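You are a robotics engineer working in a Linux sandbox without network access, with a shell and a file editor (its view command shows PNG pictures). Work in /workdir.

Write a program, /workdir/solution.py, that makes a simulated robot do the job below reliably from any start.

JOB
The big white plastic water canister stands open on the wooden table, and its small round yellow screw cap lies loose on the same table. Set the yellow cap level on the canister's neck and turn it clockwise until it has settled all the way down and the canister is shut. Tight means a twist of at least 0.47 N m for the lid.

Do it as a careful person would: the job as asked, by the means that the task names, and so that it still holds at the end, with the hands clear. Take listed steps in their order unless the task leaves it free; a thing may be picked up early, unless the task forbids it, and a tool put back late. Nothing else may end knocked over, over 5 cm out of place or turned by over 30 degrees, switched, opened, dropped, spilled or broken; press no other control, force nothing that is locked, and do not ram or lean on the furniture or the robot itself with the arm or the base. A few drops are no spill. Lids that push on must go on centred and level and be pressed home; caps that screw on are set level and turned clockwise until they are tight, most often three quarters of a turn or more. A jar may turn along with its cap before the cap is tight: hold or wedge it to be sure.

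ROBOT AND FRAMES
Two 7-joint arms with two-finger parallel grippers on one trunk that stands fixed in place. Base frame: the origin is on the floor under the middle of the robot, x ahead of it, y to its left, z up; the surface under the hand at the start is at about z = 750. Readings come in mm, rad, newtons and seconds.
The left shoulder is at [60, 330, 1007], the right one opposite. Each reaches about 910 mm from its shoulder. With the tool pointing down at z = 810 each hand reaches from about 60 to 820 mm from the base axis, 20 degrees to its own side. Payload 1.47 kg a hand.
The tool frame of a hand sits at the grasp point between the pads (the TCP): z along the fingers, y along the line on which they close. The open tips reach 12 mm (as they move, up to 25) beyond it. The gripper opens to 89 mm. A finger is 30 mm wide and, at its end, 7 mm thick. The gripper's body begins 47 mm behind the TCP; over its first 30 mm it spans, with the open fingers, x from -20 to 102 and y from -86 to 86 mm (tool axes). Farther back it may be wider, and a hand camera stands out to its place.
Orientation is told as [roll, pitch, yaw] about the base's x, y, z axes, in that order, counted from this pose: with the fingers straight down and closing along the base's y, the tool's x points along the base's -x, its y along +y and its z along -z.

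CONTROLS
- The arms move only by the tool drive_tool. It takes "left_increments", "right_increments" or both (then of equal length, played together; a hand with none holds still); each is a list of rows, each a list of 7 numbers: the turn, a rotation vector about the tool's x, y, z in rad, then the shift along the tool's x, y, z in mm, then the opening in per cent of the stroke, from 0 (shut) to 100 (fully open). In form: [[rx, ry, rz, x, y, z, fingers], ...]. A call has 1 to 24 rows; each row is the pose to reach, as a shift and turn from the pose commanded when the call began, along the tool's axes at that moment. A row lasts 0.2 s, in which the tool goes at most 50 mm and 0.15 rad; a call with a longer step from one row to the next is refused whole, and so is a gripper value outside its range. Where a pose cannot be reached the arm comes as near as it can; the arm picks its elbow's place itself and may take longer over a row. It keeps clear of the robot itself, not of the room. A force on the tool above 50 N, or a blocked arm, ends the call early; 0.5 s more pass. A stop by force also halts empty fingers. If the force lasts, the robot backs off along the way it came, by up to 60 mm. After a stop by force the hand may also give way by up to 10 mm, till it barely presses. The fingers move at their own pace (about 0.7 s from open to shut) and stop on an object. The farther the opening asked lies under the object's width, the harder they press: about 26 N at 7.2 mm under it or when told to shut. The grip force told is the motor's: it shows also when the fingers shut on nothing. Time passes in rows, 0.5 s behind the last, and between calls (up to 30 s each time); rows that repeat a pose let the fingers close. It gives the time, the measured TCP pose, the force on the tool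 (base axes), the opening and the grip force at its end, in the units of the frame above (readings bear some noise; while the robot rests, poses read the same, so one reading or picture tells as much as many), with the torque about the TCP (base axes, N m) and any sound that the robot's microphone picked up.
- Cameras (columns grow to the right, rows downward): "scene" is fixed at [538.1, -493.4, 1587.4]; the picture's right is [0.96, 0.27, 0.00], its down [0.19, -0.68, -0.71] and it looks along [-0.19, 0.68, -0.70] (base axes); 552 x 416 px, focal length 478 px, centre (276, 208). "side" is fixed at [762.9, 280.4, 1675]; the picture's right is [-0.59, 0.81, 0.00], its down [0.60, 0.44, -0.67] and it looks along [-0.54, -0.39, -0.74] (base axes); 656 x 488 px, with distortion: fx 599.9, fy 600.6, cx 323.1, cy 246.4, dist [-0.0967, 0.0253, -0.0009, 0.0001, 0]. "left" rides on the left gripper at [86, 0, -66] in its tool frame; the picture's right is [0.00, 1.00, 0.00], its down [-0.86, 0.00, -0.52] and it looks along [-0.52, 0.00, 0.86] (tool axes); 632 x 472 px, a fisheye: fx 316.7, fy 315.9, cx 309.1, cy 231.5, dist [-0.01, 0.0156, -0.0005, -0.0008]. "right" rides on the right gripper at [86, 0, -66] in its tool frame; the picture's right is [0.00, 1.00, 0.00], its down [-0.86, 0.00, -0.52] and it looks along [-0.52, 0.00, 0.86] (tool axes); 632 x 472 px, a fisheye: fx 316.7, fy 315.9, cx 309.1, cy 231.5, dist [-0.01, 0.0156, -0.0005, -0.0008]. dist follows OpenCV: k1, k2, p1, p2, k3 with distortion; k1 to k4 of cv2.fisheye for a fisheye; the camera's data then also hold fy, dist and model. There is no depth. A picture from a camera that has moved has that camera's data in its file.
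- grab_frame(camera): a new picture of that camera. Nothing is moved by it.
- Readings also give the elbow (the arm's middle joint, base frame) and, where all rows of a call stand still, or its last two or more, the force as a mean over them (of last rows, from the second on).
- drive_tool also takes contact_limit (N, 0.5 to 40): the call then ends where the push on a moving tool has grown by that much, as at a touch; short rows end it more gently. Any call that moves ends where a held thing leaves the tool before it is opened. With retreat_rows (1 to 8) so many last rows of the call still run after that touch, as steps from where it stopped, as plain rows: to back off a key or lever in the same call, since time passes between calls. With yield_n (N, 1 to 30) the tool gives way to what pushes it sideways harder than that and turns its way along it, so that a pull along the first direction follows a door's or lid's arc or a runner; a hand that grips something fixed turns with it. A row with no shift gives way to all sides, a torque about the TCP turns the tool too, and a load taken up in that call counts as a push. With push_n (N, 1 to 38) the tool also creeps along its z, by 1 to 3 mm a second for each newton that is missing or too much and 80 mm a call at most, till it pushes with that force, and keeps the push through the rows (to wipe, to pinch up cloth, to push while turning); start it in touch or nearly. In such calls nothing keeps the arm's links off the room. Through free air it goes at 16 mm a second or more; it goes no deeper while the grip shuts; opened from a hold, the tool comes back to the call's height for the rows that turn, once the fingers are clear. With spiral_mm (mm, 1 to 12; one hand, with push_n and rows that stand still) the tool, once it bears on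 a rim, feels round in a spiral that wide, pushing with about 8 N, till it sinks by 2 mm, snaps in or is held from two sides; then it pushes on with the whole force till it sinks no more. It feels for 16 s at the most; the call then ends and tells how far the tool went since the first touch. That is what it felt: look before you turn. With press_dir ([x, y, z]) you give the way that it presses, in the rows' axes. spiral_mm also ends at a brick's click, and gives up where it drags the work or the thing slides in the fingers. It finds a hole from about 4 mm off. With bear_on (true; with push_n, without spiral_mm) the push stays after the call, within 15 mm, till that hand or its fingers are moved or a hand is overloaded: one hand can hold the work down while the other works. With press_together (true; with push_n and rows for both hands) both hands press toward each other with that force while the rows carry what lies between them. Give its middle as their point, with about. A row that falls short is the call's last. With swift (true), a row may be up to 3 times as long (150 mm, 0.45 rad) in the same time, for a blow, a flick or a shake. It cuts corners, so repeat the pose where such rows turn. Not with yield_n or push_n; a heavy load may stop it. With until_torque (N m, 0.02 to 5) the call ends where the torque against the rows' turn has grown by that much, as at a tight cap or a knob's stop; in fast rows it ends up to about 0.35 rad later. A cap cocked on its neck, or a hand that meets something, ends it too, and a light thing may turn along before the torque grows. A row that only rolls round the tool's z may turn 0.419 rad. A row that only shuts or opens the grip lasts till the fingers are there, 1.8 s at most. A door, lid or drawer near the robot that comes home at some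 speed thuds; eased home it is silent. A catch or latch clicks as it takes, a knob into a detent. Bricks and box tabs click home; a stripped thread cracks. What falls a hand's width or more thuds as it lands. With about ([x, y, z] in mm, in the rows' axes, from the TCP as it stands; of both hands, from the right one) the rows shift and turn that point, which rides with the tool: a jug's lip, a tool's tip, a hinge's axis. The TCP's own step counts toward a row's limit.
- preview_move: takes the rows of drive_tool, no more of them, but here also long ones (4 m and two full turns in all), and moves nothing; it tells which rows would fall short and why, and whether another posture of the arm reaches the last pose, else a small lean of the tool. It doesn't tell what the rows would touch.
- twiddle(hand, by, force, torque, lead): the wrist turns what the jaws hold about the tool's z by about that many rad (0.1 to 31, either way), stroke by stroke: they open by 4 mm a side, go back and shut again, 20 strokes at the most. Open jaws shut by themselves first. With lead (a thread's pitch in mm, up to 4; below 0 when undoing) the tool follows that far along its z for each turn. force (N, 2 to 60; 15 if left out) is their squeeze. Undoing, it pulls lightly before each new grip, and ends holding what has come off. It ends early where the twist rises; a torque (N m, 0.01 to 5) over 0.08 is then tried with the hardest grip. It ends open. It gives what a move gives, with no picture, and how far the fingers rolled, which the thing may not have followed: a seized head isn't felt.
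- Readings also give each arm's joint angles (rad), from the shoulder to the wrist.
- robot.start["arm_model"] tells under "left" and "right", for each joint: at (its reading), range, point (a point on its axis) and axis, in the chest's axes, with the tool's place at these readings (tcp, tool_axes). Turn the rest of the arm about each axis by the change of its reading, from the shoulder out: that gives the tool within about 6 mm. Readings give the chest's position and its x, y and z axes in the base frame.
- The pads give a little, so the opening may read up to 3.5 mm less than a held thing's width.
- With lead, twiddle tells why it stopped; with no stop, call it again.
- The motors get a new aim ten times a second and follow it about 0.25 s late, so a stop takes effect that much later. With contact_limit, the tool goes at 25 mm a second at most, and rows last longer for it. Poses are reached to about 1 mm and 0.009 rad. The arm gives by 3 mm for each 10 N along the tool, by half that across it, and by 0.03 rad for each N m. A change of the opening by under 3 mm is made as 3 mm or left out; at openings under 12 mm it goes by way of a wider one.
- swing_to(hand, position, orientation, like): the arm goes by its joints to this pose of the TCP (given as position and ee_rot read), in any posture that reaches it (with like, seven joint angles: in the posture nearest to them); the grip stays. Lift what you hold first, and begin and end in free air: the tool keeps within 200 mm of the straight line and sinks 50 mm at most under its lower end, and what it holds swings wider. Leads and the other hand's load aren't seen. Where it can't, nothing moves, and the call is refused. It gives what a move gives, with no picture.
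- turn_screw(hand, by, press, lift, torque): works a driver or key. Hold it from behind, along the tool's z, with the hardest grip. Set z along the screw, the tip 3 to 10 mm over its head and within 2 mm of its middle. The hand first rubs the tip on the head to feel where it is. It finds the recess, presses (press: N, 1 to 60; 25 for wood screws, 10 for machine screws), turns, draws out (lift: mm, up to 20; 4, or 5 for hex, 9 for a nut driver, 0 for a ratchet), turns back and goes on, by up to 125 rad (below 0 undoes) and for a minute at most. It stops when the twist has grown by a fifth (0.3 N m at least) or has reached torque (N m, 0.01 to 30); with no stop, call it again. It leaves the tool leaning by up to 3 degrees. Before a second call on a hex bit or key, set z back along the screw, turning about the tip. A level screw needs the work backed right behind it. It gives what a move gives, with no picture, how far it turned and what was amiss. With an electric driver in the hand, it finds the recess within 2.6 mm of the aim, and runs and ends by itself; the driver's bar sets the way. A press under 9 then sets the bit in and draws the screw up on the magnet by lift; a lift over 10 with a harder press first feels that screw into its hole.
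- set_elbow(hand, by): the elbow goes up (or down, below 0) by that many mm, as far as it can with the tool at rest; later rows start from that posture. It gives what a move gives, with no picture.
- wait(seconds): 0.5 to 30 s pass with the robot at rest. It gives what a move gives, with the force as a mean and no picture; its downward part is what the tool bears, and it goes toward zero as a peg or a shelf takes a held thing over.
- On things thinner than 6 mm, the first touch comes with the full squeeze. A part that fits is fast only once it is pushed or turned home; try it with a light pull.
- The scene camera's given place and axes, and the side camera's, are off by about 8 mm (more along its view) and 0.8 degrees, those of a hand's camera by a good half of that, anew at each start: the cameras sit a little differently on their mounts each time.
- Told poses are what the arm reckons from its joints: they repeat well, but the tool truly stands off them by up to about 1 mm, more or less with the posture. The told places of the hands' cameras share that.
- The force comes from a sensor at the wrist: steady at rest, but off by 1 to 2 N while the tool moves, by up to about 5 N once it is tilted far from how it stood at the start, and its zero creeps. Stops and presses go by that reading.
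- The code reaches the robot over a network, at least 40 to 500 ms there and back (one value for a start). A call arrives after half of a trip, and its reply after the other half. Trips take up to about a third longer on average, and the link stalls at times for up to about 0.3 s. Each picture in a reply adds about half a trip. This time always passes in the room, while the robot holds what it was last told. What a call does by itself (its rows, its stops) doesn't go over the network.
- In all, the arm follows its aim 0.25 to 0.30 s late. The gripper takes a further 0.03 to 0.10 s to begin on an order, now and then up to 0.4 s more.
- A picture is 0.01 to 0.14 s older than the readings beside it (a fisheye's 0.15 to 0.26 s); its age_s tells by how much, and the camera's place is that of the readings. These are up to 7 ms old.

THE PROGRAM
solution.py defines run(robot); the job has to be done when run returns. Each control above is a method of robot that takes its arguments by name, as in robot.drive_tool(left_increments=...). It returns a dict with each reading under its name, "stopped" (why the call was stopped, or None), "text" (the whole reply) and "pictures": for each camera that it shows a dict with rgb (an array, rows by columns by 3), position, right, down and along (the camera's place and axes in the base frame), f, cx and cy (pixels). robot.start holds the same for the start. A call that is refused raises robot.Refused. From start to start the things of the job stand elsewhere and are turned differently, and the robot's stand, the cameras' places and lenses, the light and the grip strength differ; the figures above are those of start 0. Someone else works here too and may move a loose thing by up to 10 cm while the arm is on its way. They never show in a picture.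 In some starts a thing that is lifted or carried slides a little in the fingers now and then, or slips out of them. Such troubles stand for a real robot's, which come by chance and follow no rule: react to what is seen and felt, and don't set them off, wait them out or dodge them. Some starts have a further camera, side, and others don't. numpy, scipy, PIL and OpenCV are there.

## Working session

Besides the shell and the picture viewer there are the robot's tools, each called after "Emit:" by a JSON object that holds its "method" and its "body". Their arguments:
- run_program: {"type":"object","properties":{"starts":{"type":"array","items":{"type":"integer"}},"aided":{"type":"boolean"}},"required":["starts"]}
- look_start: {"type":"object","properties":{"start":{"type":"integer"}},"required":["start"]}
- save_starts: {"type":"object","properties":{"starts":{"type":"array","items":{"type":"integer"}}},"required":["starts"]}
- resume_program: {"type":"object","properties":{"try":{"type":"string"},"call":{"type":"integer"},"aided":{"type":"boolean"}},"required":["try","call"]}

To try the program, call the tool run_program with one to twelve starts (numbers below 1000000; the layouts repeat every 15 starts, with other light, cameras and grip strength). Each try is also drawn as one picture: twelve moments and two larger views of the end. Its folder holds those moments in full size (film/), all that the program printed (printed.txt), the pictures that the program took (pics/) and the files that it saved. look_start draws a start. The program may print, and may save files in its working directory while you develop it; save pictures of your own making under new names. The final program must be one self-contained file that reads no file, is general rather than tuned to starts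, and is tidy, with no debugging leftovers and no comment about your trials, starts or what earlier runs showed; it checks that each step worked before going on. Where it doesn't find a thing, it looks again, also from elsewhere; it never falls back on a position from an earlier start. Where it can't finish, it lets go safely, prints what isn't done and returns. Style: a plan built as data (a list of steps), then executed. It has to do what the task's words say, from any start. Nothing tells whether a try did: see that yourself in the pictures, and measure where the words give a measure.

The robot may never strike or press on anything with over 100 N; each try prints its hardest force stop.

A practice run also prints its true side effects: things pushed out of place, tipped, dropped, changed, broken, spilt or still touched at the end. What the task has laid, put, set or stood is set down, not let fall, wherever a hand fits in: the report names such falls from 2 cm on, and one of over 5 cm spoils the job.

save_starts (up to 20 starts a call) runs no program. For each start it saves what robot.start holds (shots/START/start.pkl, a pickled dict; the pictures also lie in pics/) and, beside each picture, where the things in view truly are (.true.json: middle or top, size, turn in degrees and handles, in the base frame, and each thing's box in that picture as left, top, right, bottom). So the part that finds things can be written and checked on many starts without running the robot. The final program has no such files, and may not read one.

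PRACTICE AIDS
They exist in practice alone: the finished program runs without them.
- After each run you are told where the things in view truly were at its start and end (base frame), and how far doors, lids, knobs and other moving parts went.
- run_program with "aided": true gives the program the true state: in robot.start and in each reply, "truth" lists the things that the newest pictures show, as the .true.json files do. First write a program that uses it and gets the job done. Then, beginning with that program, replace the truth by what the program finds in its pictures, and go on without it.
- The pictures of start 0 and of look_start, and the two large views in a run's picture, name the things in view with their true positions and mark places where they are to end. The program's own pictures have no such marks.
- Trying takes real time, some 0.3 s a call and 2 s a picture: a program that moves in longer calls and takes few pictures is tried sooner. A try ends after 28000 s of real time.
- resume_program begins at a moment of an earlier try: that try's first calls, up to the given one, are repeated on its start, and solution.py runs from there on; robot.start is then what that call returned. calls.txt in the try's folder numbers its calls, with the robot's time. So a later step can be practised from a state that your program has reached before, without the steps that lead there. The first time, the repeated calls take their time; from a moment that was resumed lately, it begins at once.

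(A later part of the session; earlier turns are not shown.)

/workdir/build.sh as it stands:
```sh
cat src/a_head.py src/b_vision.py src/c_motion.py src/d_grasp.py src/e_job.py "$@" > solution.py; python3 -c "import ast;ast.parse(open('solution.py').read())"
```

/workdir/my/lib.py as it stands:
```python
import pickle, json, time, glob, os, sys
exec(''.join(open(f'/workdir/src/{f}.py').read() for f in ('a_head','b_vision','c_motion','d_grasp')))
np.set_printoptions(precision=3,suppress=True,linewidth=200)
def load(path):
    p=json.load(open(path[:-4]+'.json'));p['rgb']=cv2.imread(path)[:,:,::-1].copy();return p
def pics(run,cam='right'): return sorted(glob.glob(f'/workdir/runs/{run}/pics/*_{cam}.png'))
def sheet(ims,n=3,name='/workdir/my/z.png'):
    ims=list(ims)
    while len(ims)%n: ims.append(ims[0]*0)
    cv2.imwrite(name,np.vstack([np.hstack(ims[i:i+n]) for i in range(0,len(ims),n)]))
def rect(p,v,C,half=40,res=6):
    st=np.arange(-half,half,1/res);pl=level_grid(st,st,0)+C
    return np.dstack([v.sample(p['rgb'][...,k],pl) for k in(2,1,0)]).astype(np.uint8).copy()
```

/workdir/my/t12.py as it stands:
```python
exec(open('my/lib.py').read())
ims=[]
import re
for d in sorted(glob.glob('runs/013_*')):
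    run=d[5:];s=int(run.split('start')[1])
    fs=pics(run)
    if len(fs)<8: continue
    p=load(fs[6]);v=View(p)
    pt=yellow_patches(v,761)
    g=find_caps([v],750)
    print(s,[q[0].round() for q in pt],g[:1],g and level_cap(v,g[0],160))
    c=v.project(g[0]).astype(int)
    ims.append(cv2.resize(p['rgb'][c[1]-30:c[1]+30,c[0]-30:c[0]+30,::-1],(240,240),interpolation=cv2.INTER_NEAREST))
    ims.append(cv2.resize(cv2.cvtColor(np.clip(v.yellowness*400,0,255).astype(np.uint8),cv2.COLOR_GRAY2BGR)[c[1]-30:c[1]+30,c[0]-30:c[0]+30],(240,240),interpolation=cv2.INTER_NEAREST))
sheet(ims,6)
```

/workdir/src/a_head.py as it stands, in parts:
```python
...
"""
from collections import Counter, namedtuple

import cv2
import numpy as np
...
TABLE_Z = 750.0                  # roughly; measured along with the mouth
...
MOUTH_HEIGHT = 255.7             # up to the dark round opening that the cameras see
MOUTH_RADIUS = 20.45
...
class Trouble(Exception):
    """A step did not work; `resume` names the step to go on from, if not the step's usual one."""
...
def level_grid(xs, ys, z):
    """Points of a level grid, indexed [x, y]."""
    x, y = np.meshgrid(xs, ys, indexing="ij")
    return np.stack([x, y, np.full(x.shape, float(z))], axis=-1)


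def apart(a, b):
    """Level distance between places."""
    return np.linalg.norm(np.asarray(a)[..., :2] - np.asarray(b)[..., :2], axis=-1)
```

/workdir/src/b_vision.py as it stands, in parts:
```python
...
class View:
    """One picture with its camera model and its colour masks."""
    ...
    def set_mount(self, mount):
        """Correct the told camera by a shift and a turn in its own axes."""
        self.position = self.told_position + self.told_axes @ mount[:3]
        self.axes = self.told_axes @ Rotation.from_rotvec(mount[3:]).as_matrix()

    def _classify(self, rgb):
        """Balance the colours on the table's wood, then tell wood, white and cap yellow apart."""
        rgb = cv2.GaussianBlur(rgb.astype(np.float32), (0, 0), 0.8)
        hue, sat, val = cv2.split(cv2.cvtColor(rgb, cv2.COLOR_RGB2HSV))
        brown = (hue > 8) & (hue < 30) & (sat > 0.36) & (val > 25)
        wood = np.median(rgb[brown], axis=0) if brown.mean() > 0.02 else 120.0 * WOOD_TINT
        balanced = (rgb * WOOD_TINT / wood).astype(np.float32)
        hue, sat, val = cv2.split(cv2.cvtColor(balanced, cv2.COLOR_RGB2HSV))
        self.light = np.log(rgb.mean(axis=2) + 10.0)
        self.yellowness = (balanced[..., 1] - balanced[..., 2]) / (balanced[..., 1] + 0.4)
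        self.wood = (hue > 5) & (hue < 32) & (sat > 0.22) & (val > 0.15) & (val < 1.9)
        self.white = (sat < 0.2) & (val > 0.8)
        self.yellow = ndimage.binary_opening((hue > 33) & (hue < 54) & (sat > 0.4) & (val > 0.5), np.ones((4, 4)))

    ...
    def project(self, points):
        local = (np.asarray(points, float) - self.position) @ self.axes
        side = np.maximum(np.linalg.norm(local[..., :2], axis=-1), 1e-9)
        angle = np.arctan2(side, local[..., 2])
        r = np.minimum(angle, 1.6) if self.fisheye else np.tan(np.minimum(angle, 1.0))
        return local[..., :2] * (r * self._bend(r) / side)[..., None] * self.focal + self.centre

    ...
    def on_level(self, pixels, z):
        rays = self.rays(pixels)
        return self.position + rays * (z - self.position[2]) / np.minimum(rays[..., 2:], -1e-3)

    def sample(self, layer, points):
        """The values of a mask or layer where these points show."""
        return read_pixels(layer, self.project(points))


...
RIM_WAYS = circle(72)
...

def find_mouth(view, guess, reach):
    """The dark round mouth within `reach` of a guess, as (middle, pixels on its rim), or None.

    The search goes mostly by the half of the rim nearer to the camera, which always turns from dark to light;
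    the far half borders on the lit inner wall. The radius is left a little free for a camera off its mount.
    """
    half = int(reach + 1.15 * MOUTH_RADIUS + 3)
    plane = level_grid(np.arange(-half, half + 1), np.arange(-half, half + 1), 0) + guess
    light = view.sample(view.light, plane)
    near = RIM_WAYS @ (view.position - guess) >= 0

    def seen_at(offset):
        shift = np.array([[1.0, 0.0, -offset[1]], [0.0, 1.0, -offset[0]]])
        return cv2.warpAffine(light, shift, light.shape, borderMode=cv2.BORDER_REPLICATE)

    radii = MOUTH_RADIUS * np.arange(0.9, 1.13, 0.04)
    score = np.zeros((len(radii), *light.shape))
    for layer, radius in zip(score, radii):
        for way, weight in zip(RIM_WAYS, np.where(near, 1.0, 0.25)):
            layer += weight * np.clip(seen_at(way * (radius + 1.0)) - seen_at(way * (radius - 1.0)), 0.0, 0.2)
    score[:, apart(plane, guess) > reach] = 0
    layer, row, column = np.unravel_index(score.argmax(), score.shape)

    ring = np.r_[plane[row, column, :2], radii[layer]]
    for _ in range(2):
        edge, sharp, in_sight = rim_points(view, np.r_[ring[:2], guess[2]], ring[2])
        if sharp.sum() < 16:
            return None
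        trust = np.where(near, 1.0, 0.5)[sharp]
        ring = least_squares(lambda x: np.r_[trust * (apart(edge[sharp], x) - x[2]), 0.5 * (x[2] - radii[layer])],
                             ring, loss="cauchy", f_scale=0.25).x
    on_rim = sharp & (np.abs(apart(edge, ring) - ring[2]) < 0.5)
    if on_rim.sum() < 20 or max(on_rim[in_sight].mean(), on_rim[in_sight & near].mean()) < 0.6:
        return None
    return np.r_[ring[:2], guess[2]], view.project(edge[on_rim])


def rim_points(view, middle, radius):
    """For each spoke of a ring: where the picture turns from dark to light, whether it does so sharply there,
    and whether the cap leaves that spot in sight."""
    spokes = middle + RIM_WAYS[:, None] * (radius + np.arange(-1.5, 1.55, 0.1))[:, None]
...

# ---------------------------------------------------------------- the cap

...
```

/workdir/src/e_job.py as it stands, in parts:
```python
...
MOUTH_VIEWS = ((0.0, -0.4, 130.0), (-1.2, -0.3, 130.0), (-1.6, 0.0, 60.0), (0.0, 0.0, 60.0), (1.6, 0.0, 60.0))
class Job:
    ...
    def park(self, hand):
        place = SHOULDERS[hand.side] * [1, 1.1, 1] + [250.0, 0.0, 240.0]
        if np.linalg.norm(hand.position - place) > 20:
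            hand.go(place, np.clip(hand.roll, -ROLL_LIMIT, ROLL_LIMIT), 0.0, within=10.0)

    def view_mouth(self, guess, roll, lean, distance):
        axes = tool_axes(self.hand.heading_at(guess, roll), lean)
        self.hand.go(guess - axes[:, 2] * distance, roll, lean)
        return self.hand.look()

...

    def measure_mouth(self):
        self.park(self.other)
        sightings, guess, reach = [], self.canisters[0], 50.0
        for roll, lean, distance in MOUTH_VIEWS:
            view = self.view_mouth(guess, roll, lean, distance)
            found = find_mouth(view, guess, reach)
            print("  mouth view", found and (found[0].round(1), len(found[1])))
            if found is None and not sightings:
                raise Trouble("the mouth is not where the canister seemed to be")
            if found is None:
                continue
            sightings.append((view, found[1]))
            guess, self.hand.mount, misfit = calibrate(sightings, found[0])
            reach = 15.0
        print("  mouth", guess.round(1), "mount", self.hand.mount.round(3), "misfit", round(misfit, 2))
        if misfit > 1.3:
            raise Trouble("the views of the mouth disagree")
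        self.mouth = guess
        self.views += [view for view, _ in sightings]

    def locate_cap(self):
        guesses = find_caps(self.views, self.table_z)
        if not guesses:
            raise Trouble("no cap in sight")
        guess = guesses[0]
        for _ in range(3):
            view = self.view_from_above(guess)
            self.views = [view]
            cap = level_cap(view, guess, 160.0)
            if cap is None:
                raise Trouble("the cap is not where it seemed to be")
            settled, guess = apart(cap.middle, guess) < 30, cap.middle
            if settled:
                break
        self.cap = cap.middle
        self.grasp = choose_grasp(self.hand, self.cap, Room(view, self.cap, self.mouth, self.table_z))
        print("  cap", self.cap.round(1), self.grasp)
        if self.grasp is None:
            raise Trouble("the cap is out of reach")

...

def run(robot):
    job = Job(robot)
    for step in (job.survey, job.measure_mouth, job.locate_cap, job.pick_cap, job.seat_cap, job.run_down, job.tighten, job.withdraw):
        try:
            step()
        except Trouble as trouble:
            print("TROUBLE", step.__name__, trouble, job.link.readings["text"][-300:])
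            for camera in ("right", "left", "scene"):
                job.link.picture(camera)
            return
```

View /workdir/my/z.png

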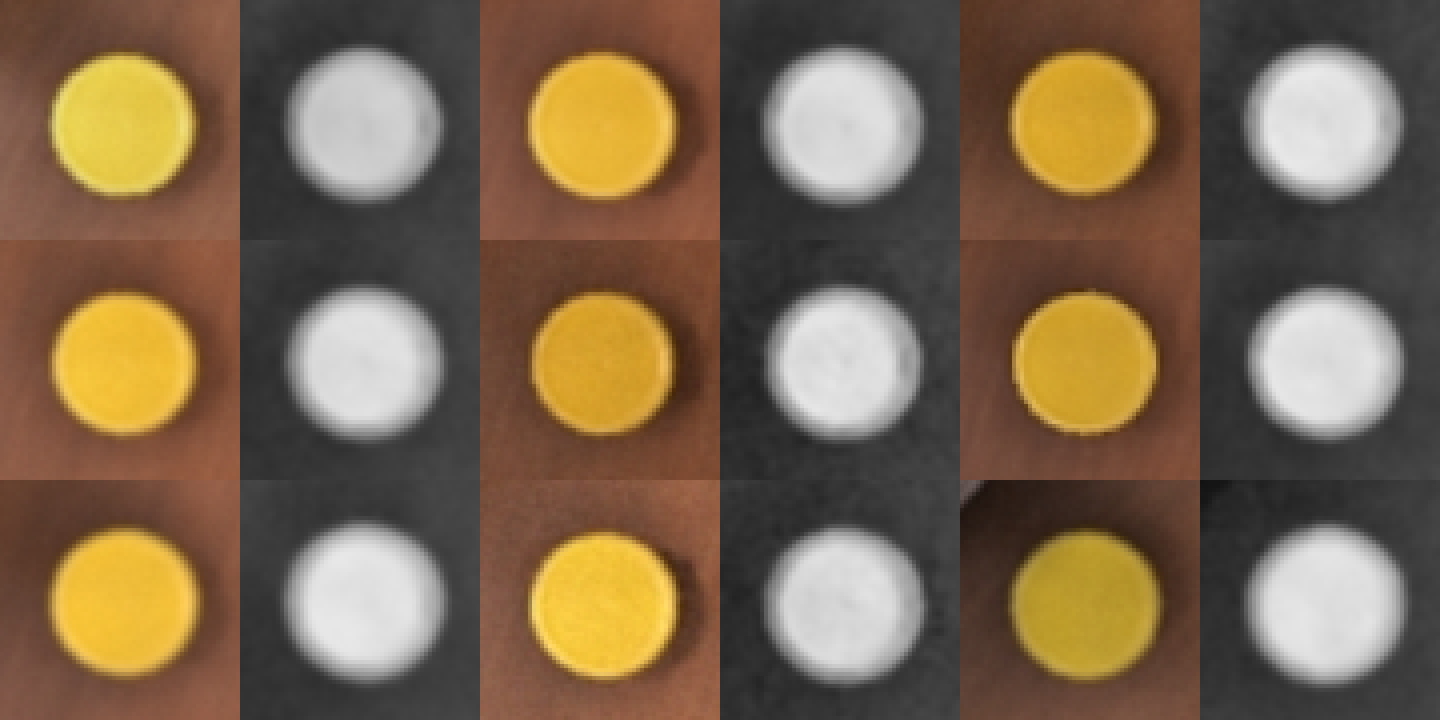

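```bash
cd /workdir && python3 - <<'E'
s=open('src/b_vision.py').read()
s=s.replace("self.yellowness = (balanced[..., 1] - balanced[..., 2]) / (balanced[..., 1] + 0.4)","self.yellowness = balanced[..., 1] - balanced[..., 2]")
s=s.replace("self.light = np.log(rgb.mean(axis=2) + 10.0)","self.light = rgb.mean(axis=2) + 10.0")
a=s.index('def find_mouth');b=s.index('# ---------------------------------------------------------------- the cap')
s=s[:a]+'''def find_mouth(view, guess, reach):
    """The dark round mouth within `reach` of a guess, as (middle, pixels on its rim), or None.

    From aslant the search goes mostly by the half of the rim nearer to the camera, which turns from dark to light;
    the far half borders on the lit inner wall. The radius is left a little free for a camera off its mount.
    """
    half = int(reach + 1.15 * MOUTH_RADIUS + 3)
    plane = level_grid(np.arange(-half, half + 1), np.arange(-half, half + 1), 0) + guess
    light = np.log(view.sample(view.light, plane) + 1.0)
    toward_camera = (view.position - guess) / np.linalg.norm(view.position - guess)
    trust = np.clip(1.0 + 3.0 * RIM_WAYS @ toward_camera, 0.25, 1.0)

    def seen_at(offset):
        shift = np.array([[1.0, 0.0, -offset[1]], [0.0, 1.0, -offset[0]]])
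        return cv2.warpAffine(light, shift, light.shape, borderMode=cv2.BORDER_REPLICATE)

    radii = MOUTH_RADIUS * np.arange(0.9, 1.13, 0.04)
    score = np.zeros((len(radii), *light.shape))
    for layer, radius in zip(score, radii):
        for way, weight in zip(RIM_WAYS, trust):
            layer += weight * np.clip(seen_at(way * (radius + 1.0)) - seen_at(way * (radius - 1.0)), 0.0, 0.2)
    score[:, apart(plane, guess) > reach] = 0
    layer, row, column = np.unravel_index(score.argmax(), score.shape)

    ring = np.r_[plane[row, column, :2], radii[layer]]
    for _ in range(2):
        edge, sharp, in_sight = rim_points(view, np.r_[ring[:2], guess[2]], ring[2])
        if sharp.sum() < 16:
            return None
        ring = least_squares(lambda x: np.r_[(trust * (apart(edge, x) - x[2]))[sharp], 0.5 * (x[2] - radii[layer])],
                             ring, loss="cauchy", f_scale=0.25).x
    on_rim = sharp & (np.abs(apart(edge, ring) - ring[2]) < 0.5)
    if on_rim.sum() < 20 or trust[on_rim].sum() < 0.6 * trust[in_sight].sum():
        return None
    return np.r_[ring[:2], guess[2]], view.project(edge[on_rim])


def rim_points(view, middle, radius):
    """For each spoke of a ring: where the picture turns from dark to light, whether it does so sharply there,
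    and whether the cap leaves that spot in sight."""
    spokes = middle + RIM_WAYS[:, None] * (radius + np.arange(-1.5, 1.55, 0.1))[:, None]
    out = RIM_WAYS[:, None] * 0.6
    inner, outer = view.sample(view.light, spokes - out), view.sample(view.light, spokes + out)
    rise = (outer - inner) / (inner.mean(axis=1, keepdims=True) + 1.0)
    peak = rise.argmax(axis=1)
    in_sight = (view.sample(view.yellow, spokes + 3 * out) + view.sample(view.yellow, spokes - 3 * out)).max(axis=1) < 0.1
    sharp = in_sight & (rise.max(axis=1) > 0.03) & (peak > 0) & (peak < spokes.shape[1] - 1)
    return spokes[np.arange(len(spokes)), peak], sharp, in_sight


def calibrate(sightings, guess):
    """Fit the mouth's place and the camera's mount error to (view, rim pixels) from several poses.

    A view that disagrees with the rest is left out. Returns (place, mount error), or None if too few agree.
    """
    start = np.r_[guess[:2], TABLE_Z + MOUTH_HEIGHT, np.zeros(6)]
    doubt = np.array([1e3, 1e3, 3.0, 4.0, 4.0, 7.0, 0.008, 0.008, 0.008])

    def misfits(x, chosen):
        for view, _ in chosen:
            view.set_mount(x[3:])
        return [apart(view.on_level(rim, x[2]), x[:3]) - MOUTH_RADIUS for view, rim in chosen]

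    def solve(chosen):
        fit = least_squares(lambda x: np.concatenate([*misfits(x, chosen), (x - start) / doubt]), start, x_scale=doubt)
        return max(np.sqrt(np.mean(misfit ** 2)) for misfit in misfits(fit.x, chosen)), fit.x

    for count in range(len(sightings), 3, -1):
        worst, x = min(map(solve, combinations(sightings, count)), key=lambda result: result[0])
        if worst < 0.7:
            misfits(x, sightings)
            return x[:3], x[3:]
    return None


'''+s[b:]
open('src/b_vision.py','w').write(s)
s=open('src/a_head.py').read()
s=s.replace("from collections import Counter, namedtuple\n","from collections import Counter, namedtuple\nfrom itertools import combinations\n")
open('src/a_head.py','w').write(s)
E
cat > my/t11.py <<'E'
exec(open('my/lib.py').read())
ims=[]
rng=np.random.default_rng(0)
for d in sorted(glob.glob('runs/013_*')+glob.glob('runs/011_*')):
    run=d[5:];s=int(run.split('start')[1])
    C=np.array(json.load(open(f'shots/{s%15}/pics/000_right.true.json'))['things'][0]['centre']);C[2]=1005.7
    sg=[];o=[];t0=time.time()
    for f in pics(run)[1:(6 if '013' in run else 7)]:
        p=load(f);v=View(p);r=find_mouth(v,C+[*rng.uniform(-10,10,2),0],30)
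        if r:
            sg.append((v,r[1]));o.append(len(r[1]))
        else:o.append(None)
    r=calibrate(sg,C)
    if r is None: print(s,o,None);continue
    c,m=r
    rad=[np.mean(apart(v.on_level(rim,c[2]),c)) for v,rim in sg]
    rms=[np.sqrt(np.mean((apart(v.on_level(rim,c[2]),c)-MOUTH_RADIUS)**2)) for v,rim in sg]
    print(s,o,(c-C).round(1),m.round(3),np.round(rad,2),np.round(rms,2),round(time.time()-t0,1))
E
python3 my/t11.py; python3 my/t12.py
```

```text
16 [57, 53, 50, 45, 69, 60] [ 1.5 -0.7 -0.8] [-1.907  2.881  0.631 -0.     0.01   0.008] [20.01 20.47 20.53 20.62 20.5  20.4 ] [0.53 0.21 0.25 0.29 0.17 0.3 ] 0.6
17 [61, 57, 46, 37, 66, 54] [-1.7  1.6  0.8] [ 0.563 -1.249  3.933  0.004 -0.002 -0.002] [20.15 20.45 20.58 20.53 20.49 20.43] [0.37 0.28 0.22 0.17 0.16 0.22] 0.6
18 [63, 59, 68, 47, 67, 59] [-0.1 -1.   0.7] [-1.19  -1.392  2.715  0.002  0.004  0.003] [20.4  19.61 20.46 20.48 20.46 20.47] [0.25 1.08 0.12 0.15 0.14 0.18] 0.7
19 [56, 55, 69, 46, 70, 66] [ 0.6  0.9 -0.4] [-1.341 -0.616  1.456  0.011  0.006  0.004] [20.33 19.66 20.58 20.54 20.39 20.39] [0.26 1.35 0.25 0.21 0.21 0.2 ] 0.7
21 [60, 53, 50, 41, 72, 59] [ 0.5 -1.4 -0.5] [-1.311  0.838  0.073  0.007  0.003  0.003] [19.98 20.5  20.52 20.6  20.53 20.38] [0.56 0.19 0.19 0.22 0.19 0.34] 0.6
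22 [57, 58, 57, 51, 69, 71] [ 1.4 -0.1 -0.9] [-0.335  3.76   9.173  0.     0.009  0.005] [20.21 20.31 20.43 20.57 20.6  20.43] [0.36 0.46 0.3  0.24 0.21 0.24] 0.6
23 [62, 59, 52, 46, 65, 63] [-1.2 -0.5 -0.8] [-3.565  3.044  5.503  0.009  0.008  0.006] [19.99 20.45 20.56 20.58 20.57 20.43] [0.54 0.16 0.18 0.24 0.2  0.26] 0.6
24 [60, 53, 55, 53, 68, 58] [ 0.9  0.2 -1.3] [-3.834  1.387 14.25   0.009  0.001  0.001] [20.03 20.55 20.53 20.54 20.52 20.39] [0.52 0.17 0.2  0.16 0.17 0.31] 0.6
25 [64, 59, 66, 55, 57, 64] [-1.  -1.1 -1.6] [-1.107  0.546  4.215  0.001  0.001  0.001] [20.2  19.82 20.52 20.51 20.5  20.42] [0.36 1.42 0.17 0.18 0.16 0.24] 0.7
26 [62, 55, 51, 48, 70, 60] [-0.8  0.6 -0.8] [  2.182   1.751 -10.396   0.011   0.003   0.   ] [20.13 20.54 20.49 20.55 20.48 20.44] [0.37 0.17 0.18 0.19 0.15 0.23] 0.6
27 [57, 47, 49, 46, 72, 65] [-1.1  0.5 -1.4] [-1.146 -2.813  3.814  0.001  0.007  0.006] [20.12 19.87 20.49 20.51 20.57 20.35] [0.41 1.53 0.14 0.15 0.23 0.28] 0.7
29 [52, None, 47, 43, 68, 61] [ 1.1  0.4 -0.8] [-0.141  0.889 15.369  0.002  0.01   0.006] [20.48 20.47 20.57 20.51 20.2 ] [0.2  0.15 0.21 0.17 0.34] 0.6
31 [58, 62, 72, 57, 50] [ 0.8 -1.3 -0.6] [-1.382  2.482 -1.872 -0.002  0.005  0.004] [20.14 20.42 20.5  20.48 20.56] [0.4  0.21 0.14 0.13 0.19] 0.5
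32 [52, 56, 72, 51, 40] [-0.6 -0.8 -0.6] [-0.099 -2.875  6.137  0.007  0.003 -0.001] [20.35 20.48 20.45 20.46 20.56] [0.28 0.18 0.15 0.23 0.17] 0.5
33 [56, 61, 71, 66, 55] [ 1.5 -0.8 -1.5] [2.696 5.295 1.578 0.005 0.003 0.001] [20.17 20.29 20.58 20.47 20.55] [0.43 0.32 0.26 0.23 0.28] 0.5
34 [54, 66, 70, 68, 52] [ 0.7 -1.1 -0.9] [-1.424  4.857 -5.915 -0.004 -0.     0.003] [20.18 20.28 20.46 20.63 20.48] [0.46 0.31 0.23 0.3  0.29] 0.5
36 [53, 54, 71, 50, 39] [-1.  -0.2  0.7] [ 1.785  0.414  2.676  0.002 -0.001  0.001] [20.22 20.55 20.47 20.49 20.55] [0.33 0.19 0.14 0.23 0.2 ] 0.5
37 [70, 72, 72, 58, None] [-1.4 -1.1 -0.6] [2.093 4.26  5.076 0.001 0.008 0.003] [20.46 20.44 20.48 20.48] [0.19 0.2  0.16 0.13] 0.5
38 [52, 57, 71, 47, 46] [-0.5  1.7  0.4] [ 4.335 -2.215 -4.313  0.007 -0.    -0.   ] [20.44 20.41 20.46 20.54 20.47] [0.22 0.28 0.15 0.17 0.26] 0.5
39 [56, 62, 69, 45, 53] [ 0.1 -1.3  0.1] [-1.401  0.578 -2.124  0.002  0.003  0.002] [20.23 20.46 20.5  20.48 20.49] [0.3  0.22 0.17 0.19 0.17] 0.5
40 [71, 63, 66, 63, 51] [-0.6 -1.6  0.7] [-2.154  2.866  6.381  0.002  0.     0.003] [20.17 20.46 20.47 20.57 20.53] [0.35 0.19 0.18 0.18 0.17] 0.5
41 [50, 58, 71, 50, 46] [-0.8  0.2  0.8] [-2.169 -0.653 12.727  0.008 -0.004 -0.002] [20.28 20.45 20.5  20.5  20.5 ] [0.33 0.17 0.14 0.23 0.19] 0.5
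42 [51, 64, 70, 54, None] [-1.2 -0.8  0.1] [-2.741  1.269  6.352  0.005 -0.001 -0.003] [20.22 20.46 20.55 20.52] [0.5  0.24 0.18 0.19] 0.5
5 [62, 68, 61, 47, 54] [-0.9  1.4  0. ] [-1.769  0.494 10.071  0.004  0.001 -0.001] [20.27 20.42 20.49 20.48 20.55] [0.31 0.22 0.14 0.15 0.21] 0.5
31 [array([ 464., -120.,  761.])] [array([ 464.152, -120.214,  760.75 ])] CapSighting(middle=array([ 464.336, -120.502,  760.75 ]), axis=array([0., 0., 1.]))
32 [array([ 505., -171.,  761.])] [array([ 505.424, -171.091,  760.75 ])] CapSighting(middle=array([ 505.499, -171.273,  760.75 ]), axis=array([0., 0., 1.]))
33 [array([ 513., -115.,  761.])] [array([ 512.827, -114.943,  760.75 ])] CapSighting(middle=array([ 512.686, -115.421,  760.75 ]), axis=array([0., 0., 1.]))
34 [array([ 516., -170.,  761.])] [array([ 515.837, -169.719,  760.75 ])] CapSighting(middle=array([ 515.75 , -169.917,  760.75 ]), axis=array([0., 0., 1.]))
38 [array([ 554., -166.,  761.])] [array([ 554.004, -165.827,  760.75 ])] CapSighting(middle=array([ 554.333, -166.217,  760.75 ]), axis=array([0., 0., 1.]))
39 [array([ 561., -172.,  761.])] [array([ 561.448, -171.748,  760.75 ])] CapSighting(middle=array([ 561.135, -171.993,  760.75 ]), axis=array([0., 0., 1.]))
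40 [array([ 465., -170.,  761.])] [array([ 465.001, -170.25 ,  760.75 ])] CapSighting(middle=array([ 464.839, -170.478,  760.75 ]), axis=array([0., 0., 1.]))
42 [array([ 460., -174.,  761.])] [array([ 460.089, -174.291,  760.75 ])] CapSighting(middle=array([ 460.173, -174.356,  760.75 ]), axis=array([0., 0., 1.]))
5 [array([462.,  32., 761.])] [array([462.131,  31.818, 760.75 ])] CapSighting(middle=array([461.842,  31.453, 760.75 ]), axis=array([0., 0., 1.]))
```

```bash
cd /workdir && python3 - <<'E'
s=open('src/e_job.py').read()
a=s.index('    def measure_mouth');b=s.index('    def locate_cap')
s=s[:a]+'''    def measure_mouth(self):
        self.park(self.other)
        sightings, guess, reach = [], self.canisters[0], 50.0
        for roll, lean, distance in MOUTH_VIEWS:
            view = self.view_mouth(guess, roll, lean, distance)
            found = find_mouth(view, guess, reach)
            if found is None and not sightings:
                raise Trouble("the mouth is not where the canister seemed to be")
            if found:
                sightings.append((view, found[1]))
                guess, reach = found[0], 30.0
        fit = calibrate(sightings, guess)
        if fit is None:
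            raise Trouble("the views of the mouth disagree")
        self.mouth, self.hand.mount = fit
        print("  mouth", self.mouth.round(1), "mount", self.hand.mount.round(3), len(sightings))
        self.views += [view for view, _ in sightings]

'''+s[b:]
s=s.replace('def run(robot):\n','def run(robot):\n    np.set_printoptions(precision=2, suppress=True, linewidth=200)\n')
s=s.replace('job.link.readings["text"][-300:]','job.link.readings["stopped"]')
open('src/e_job.py','w').write(s)
E
sh build.sh
```

```text
(no output)
```

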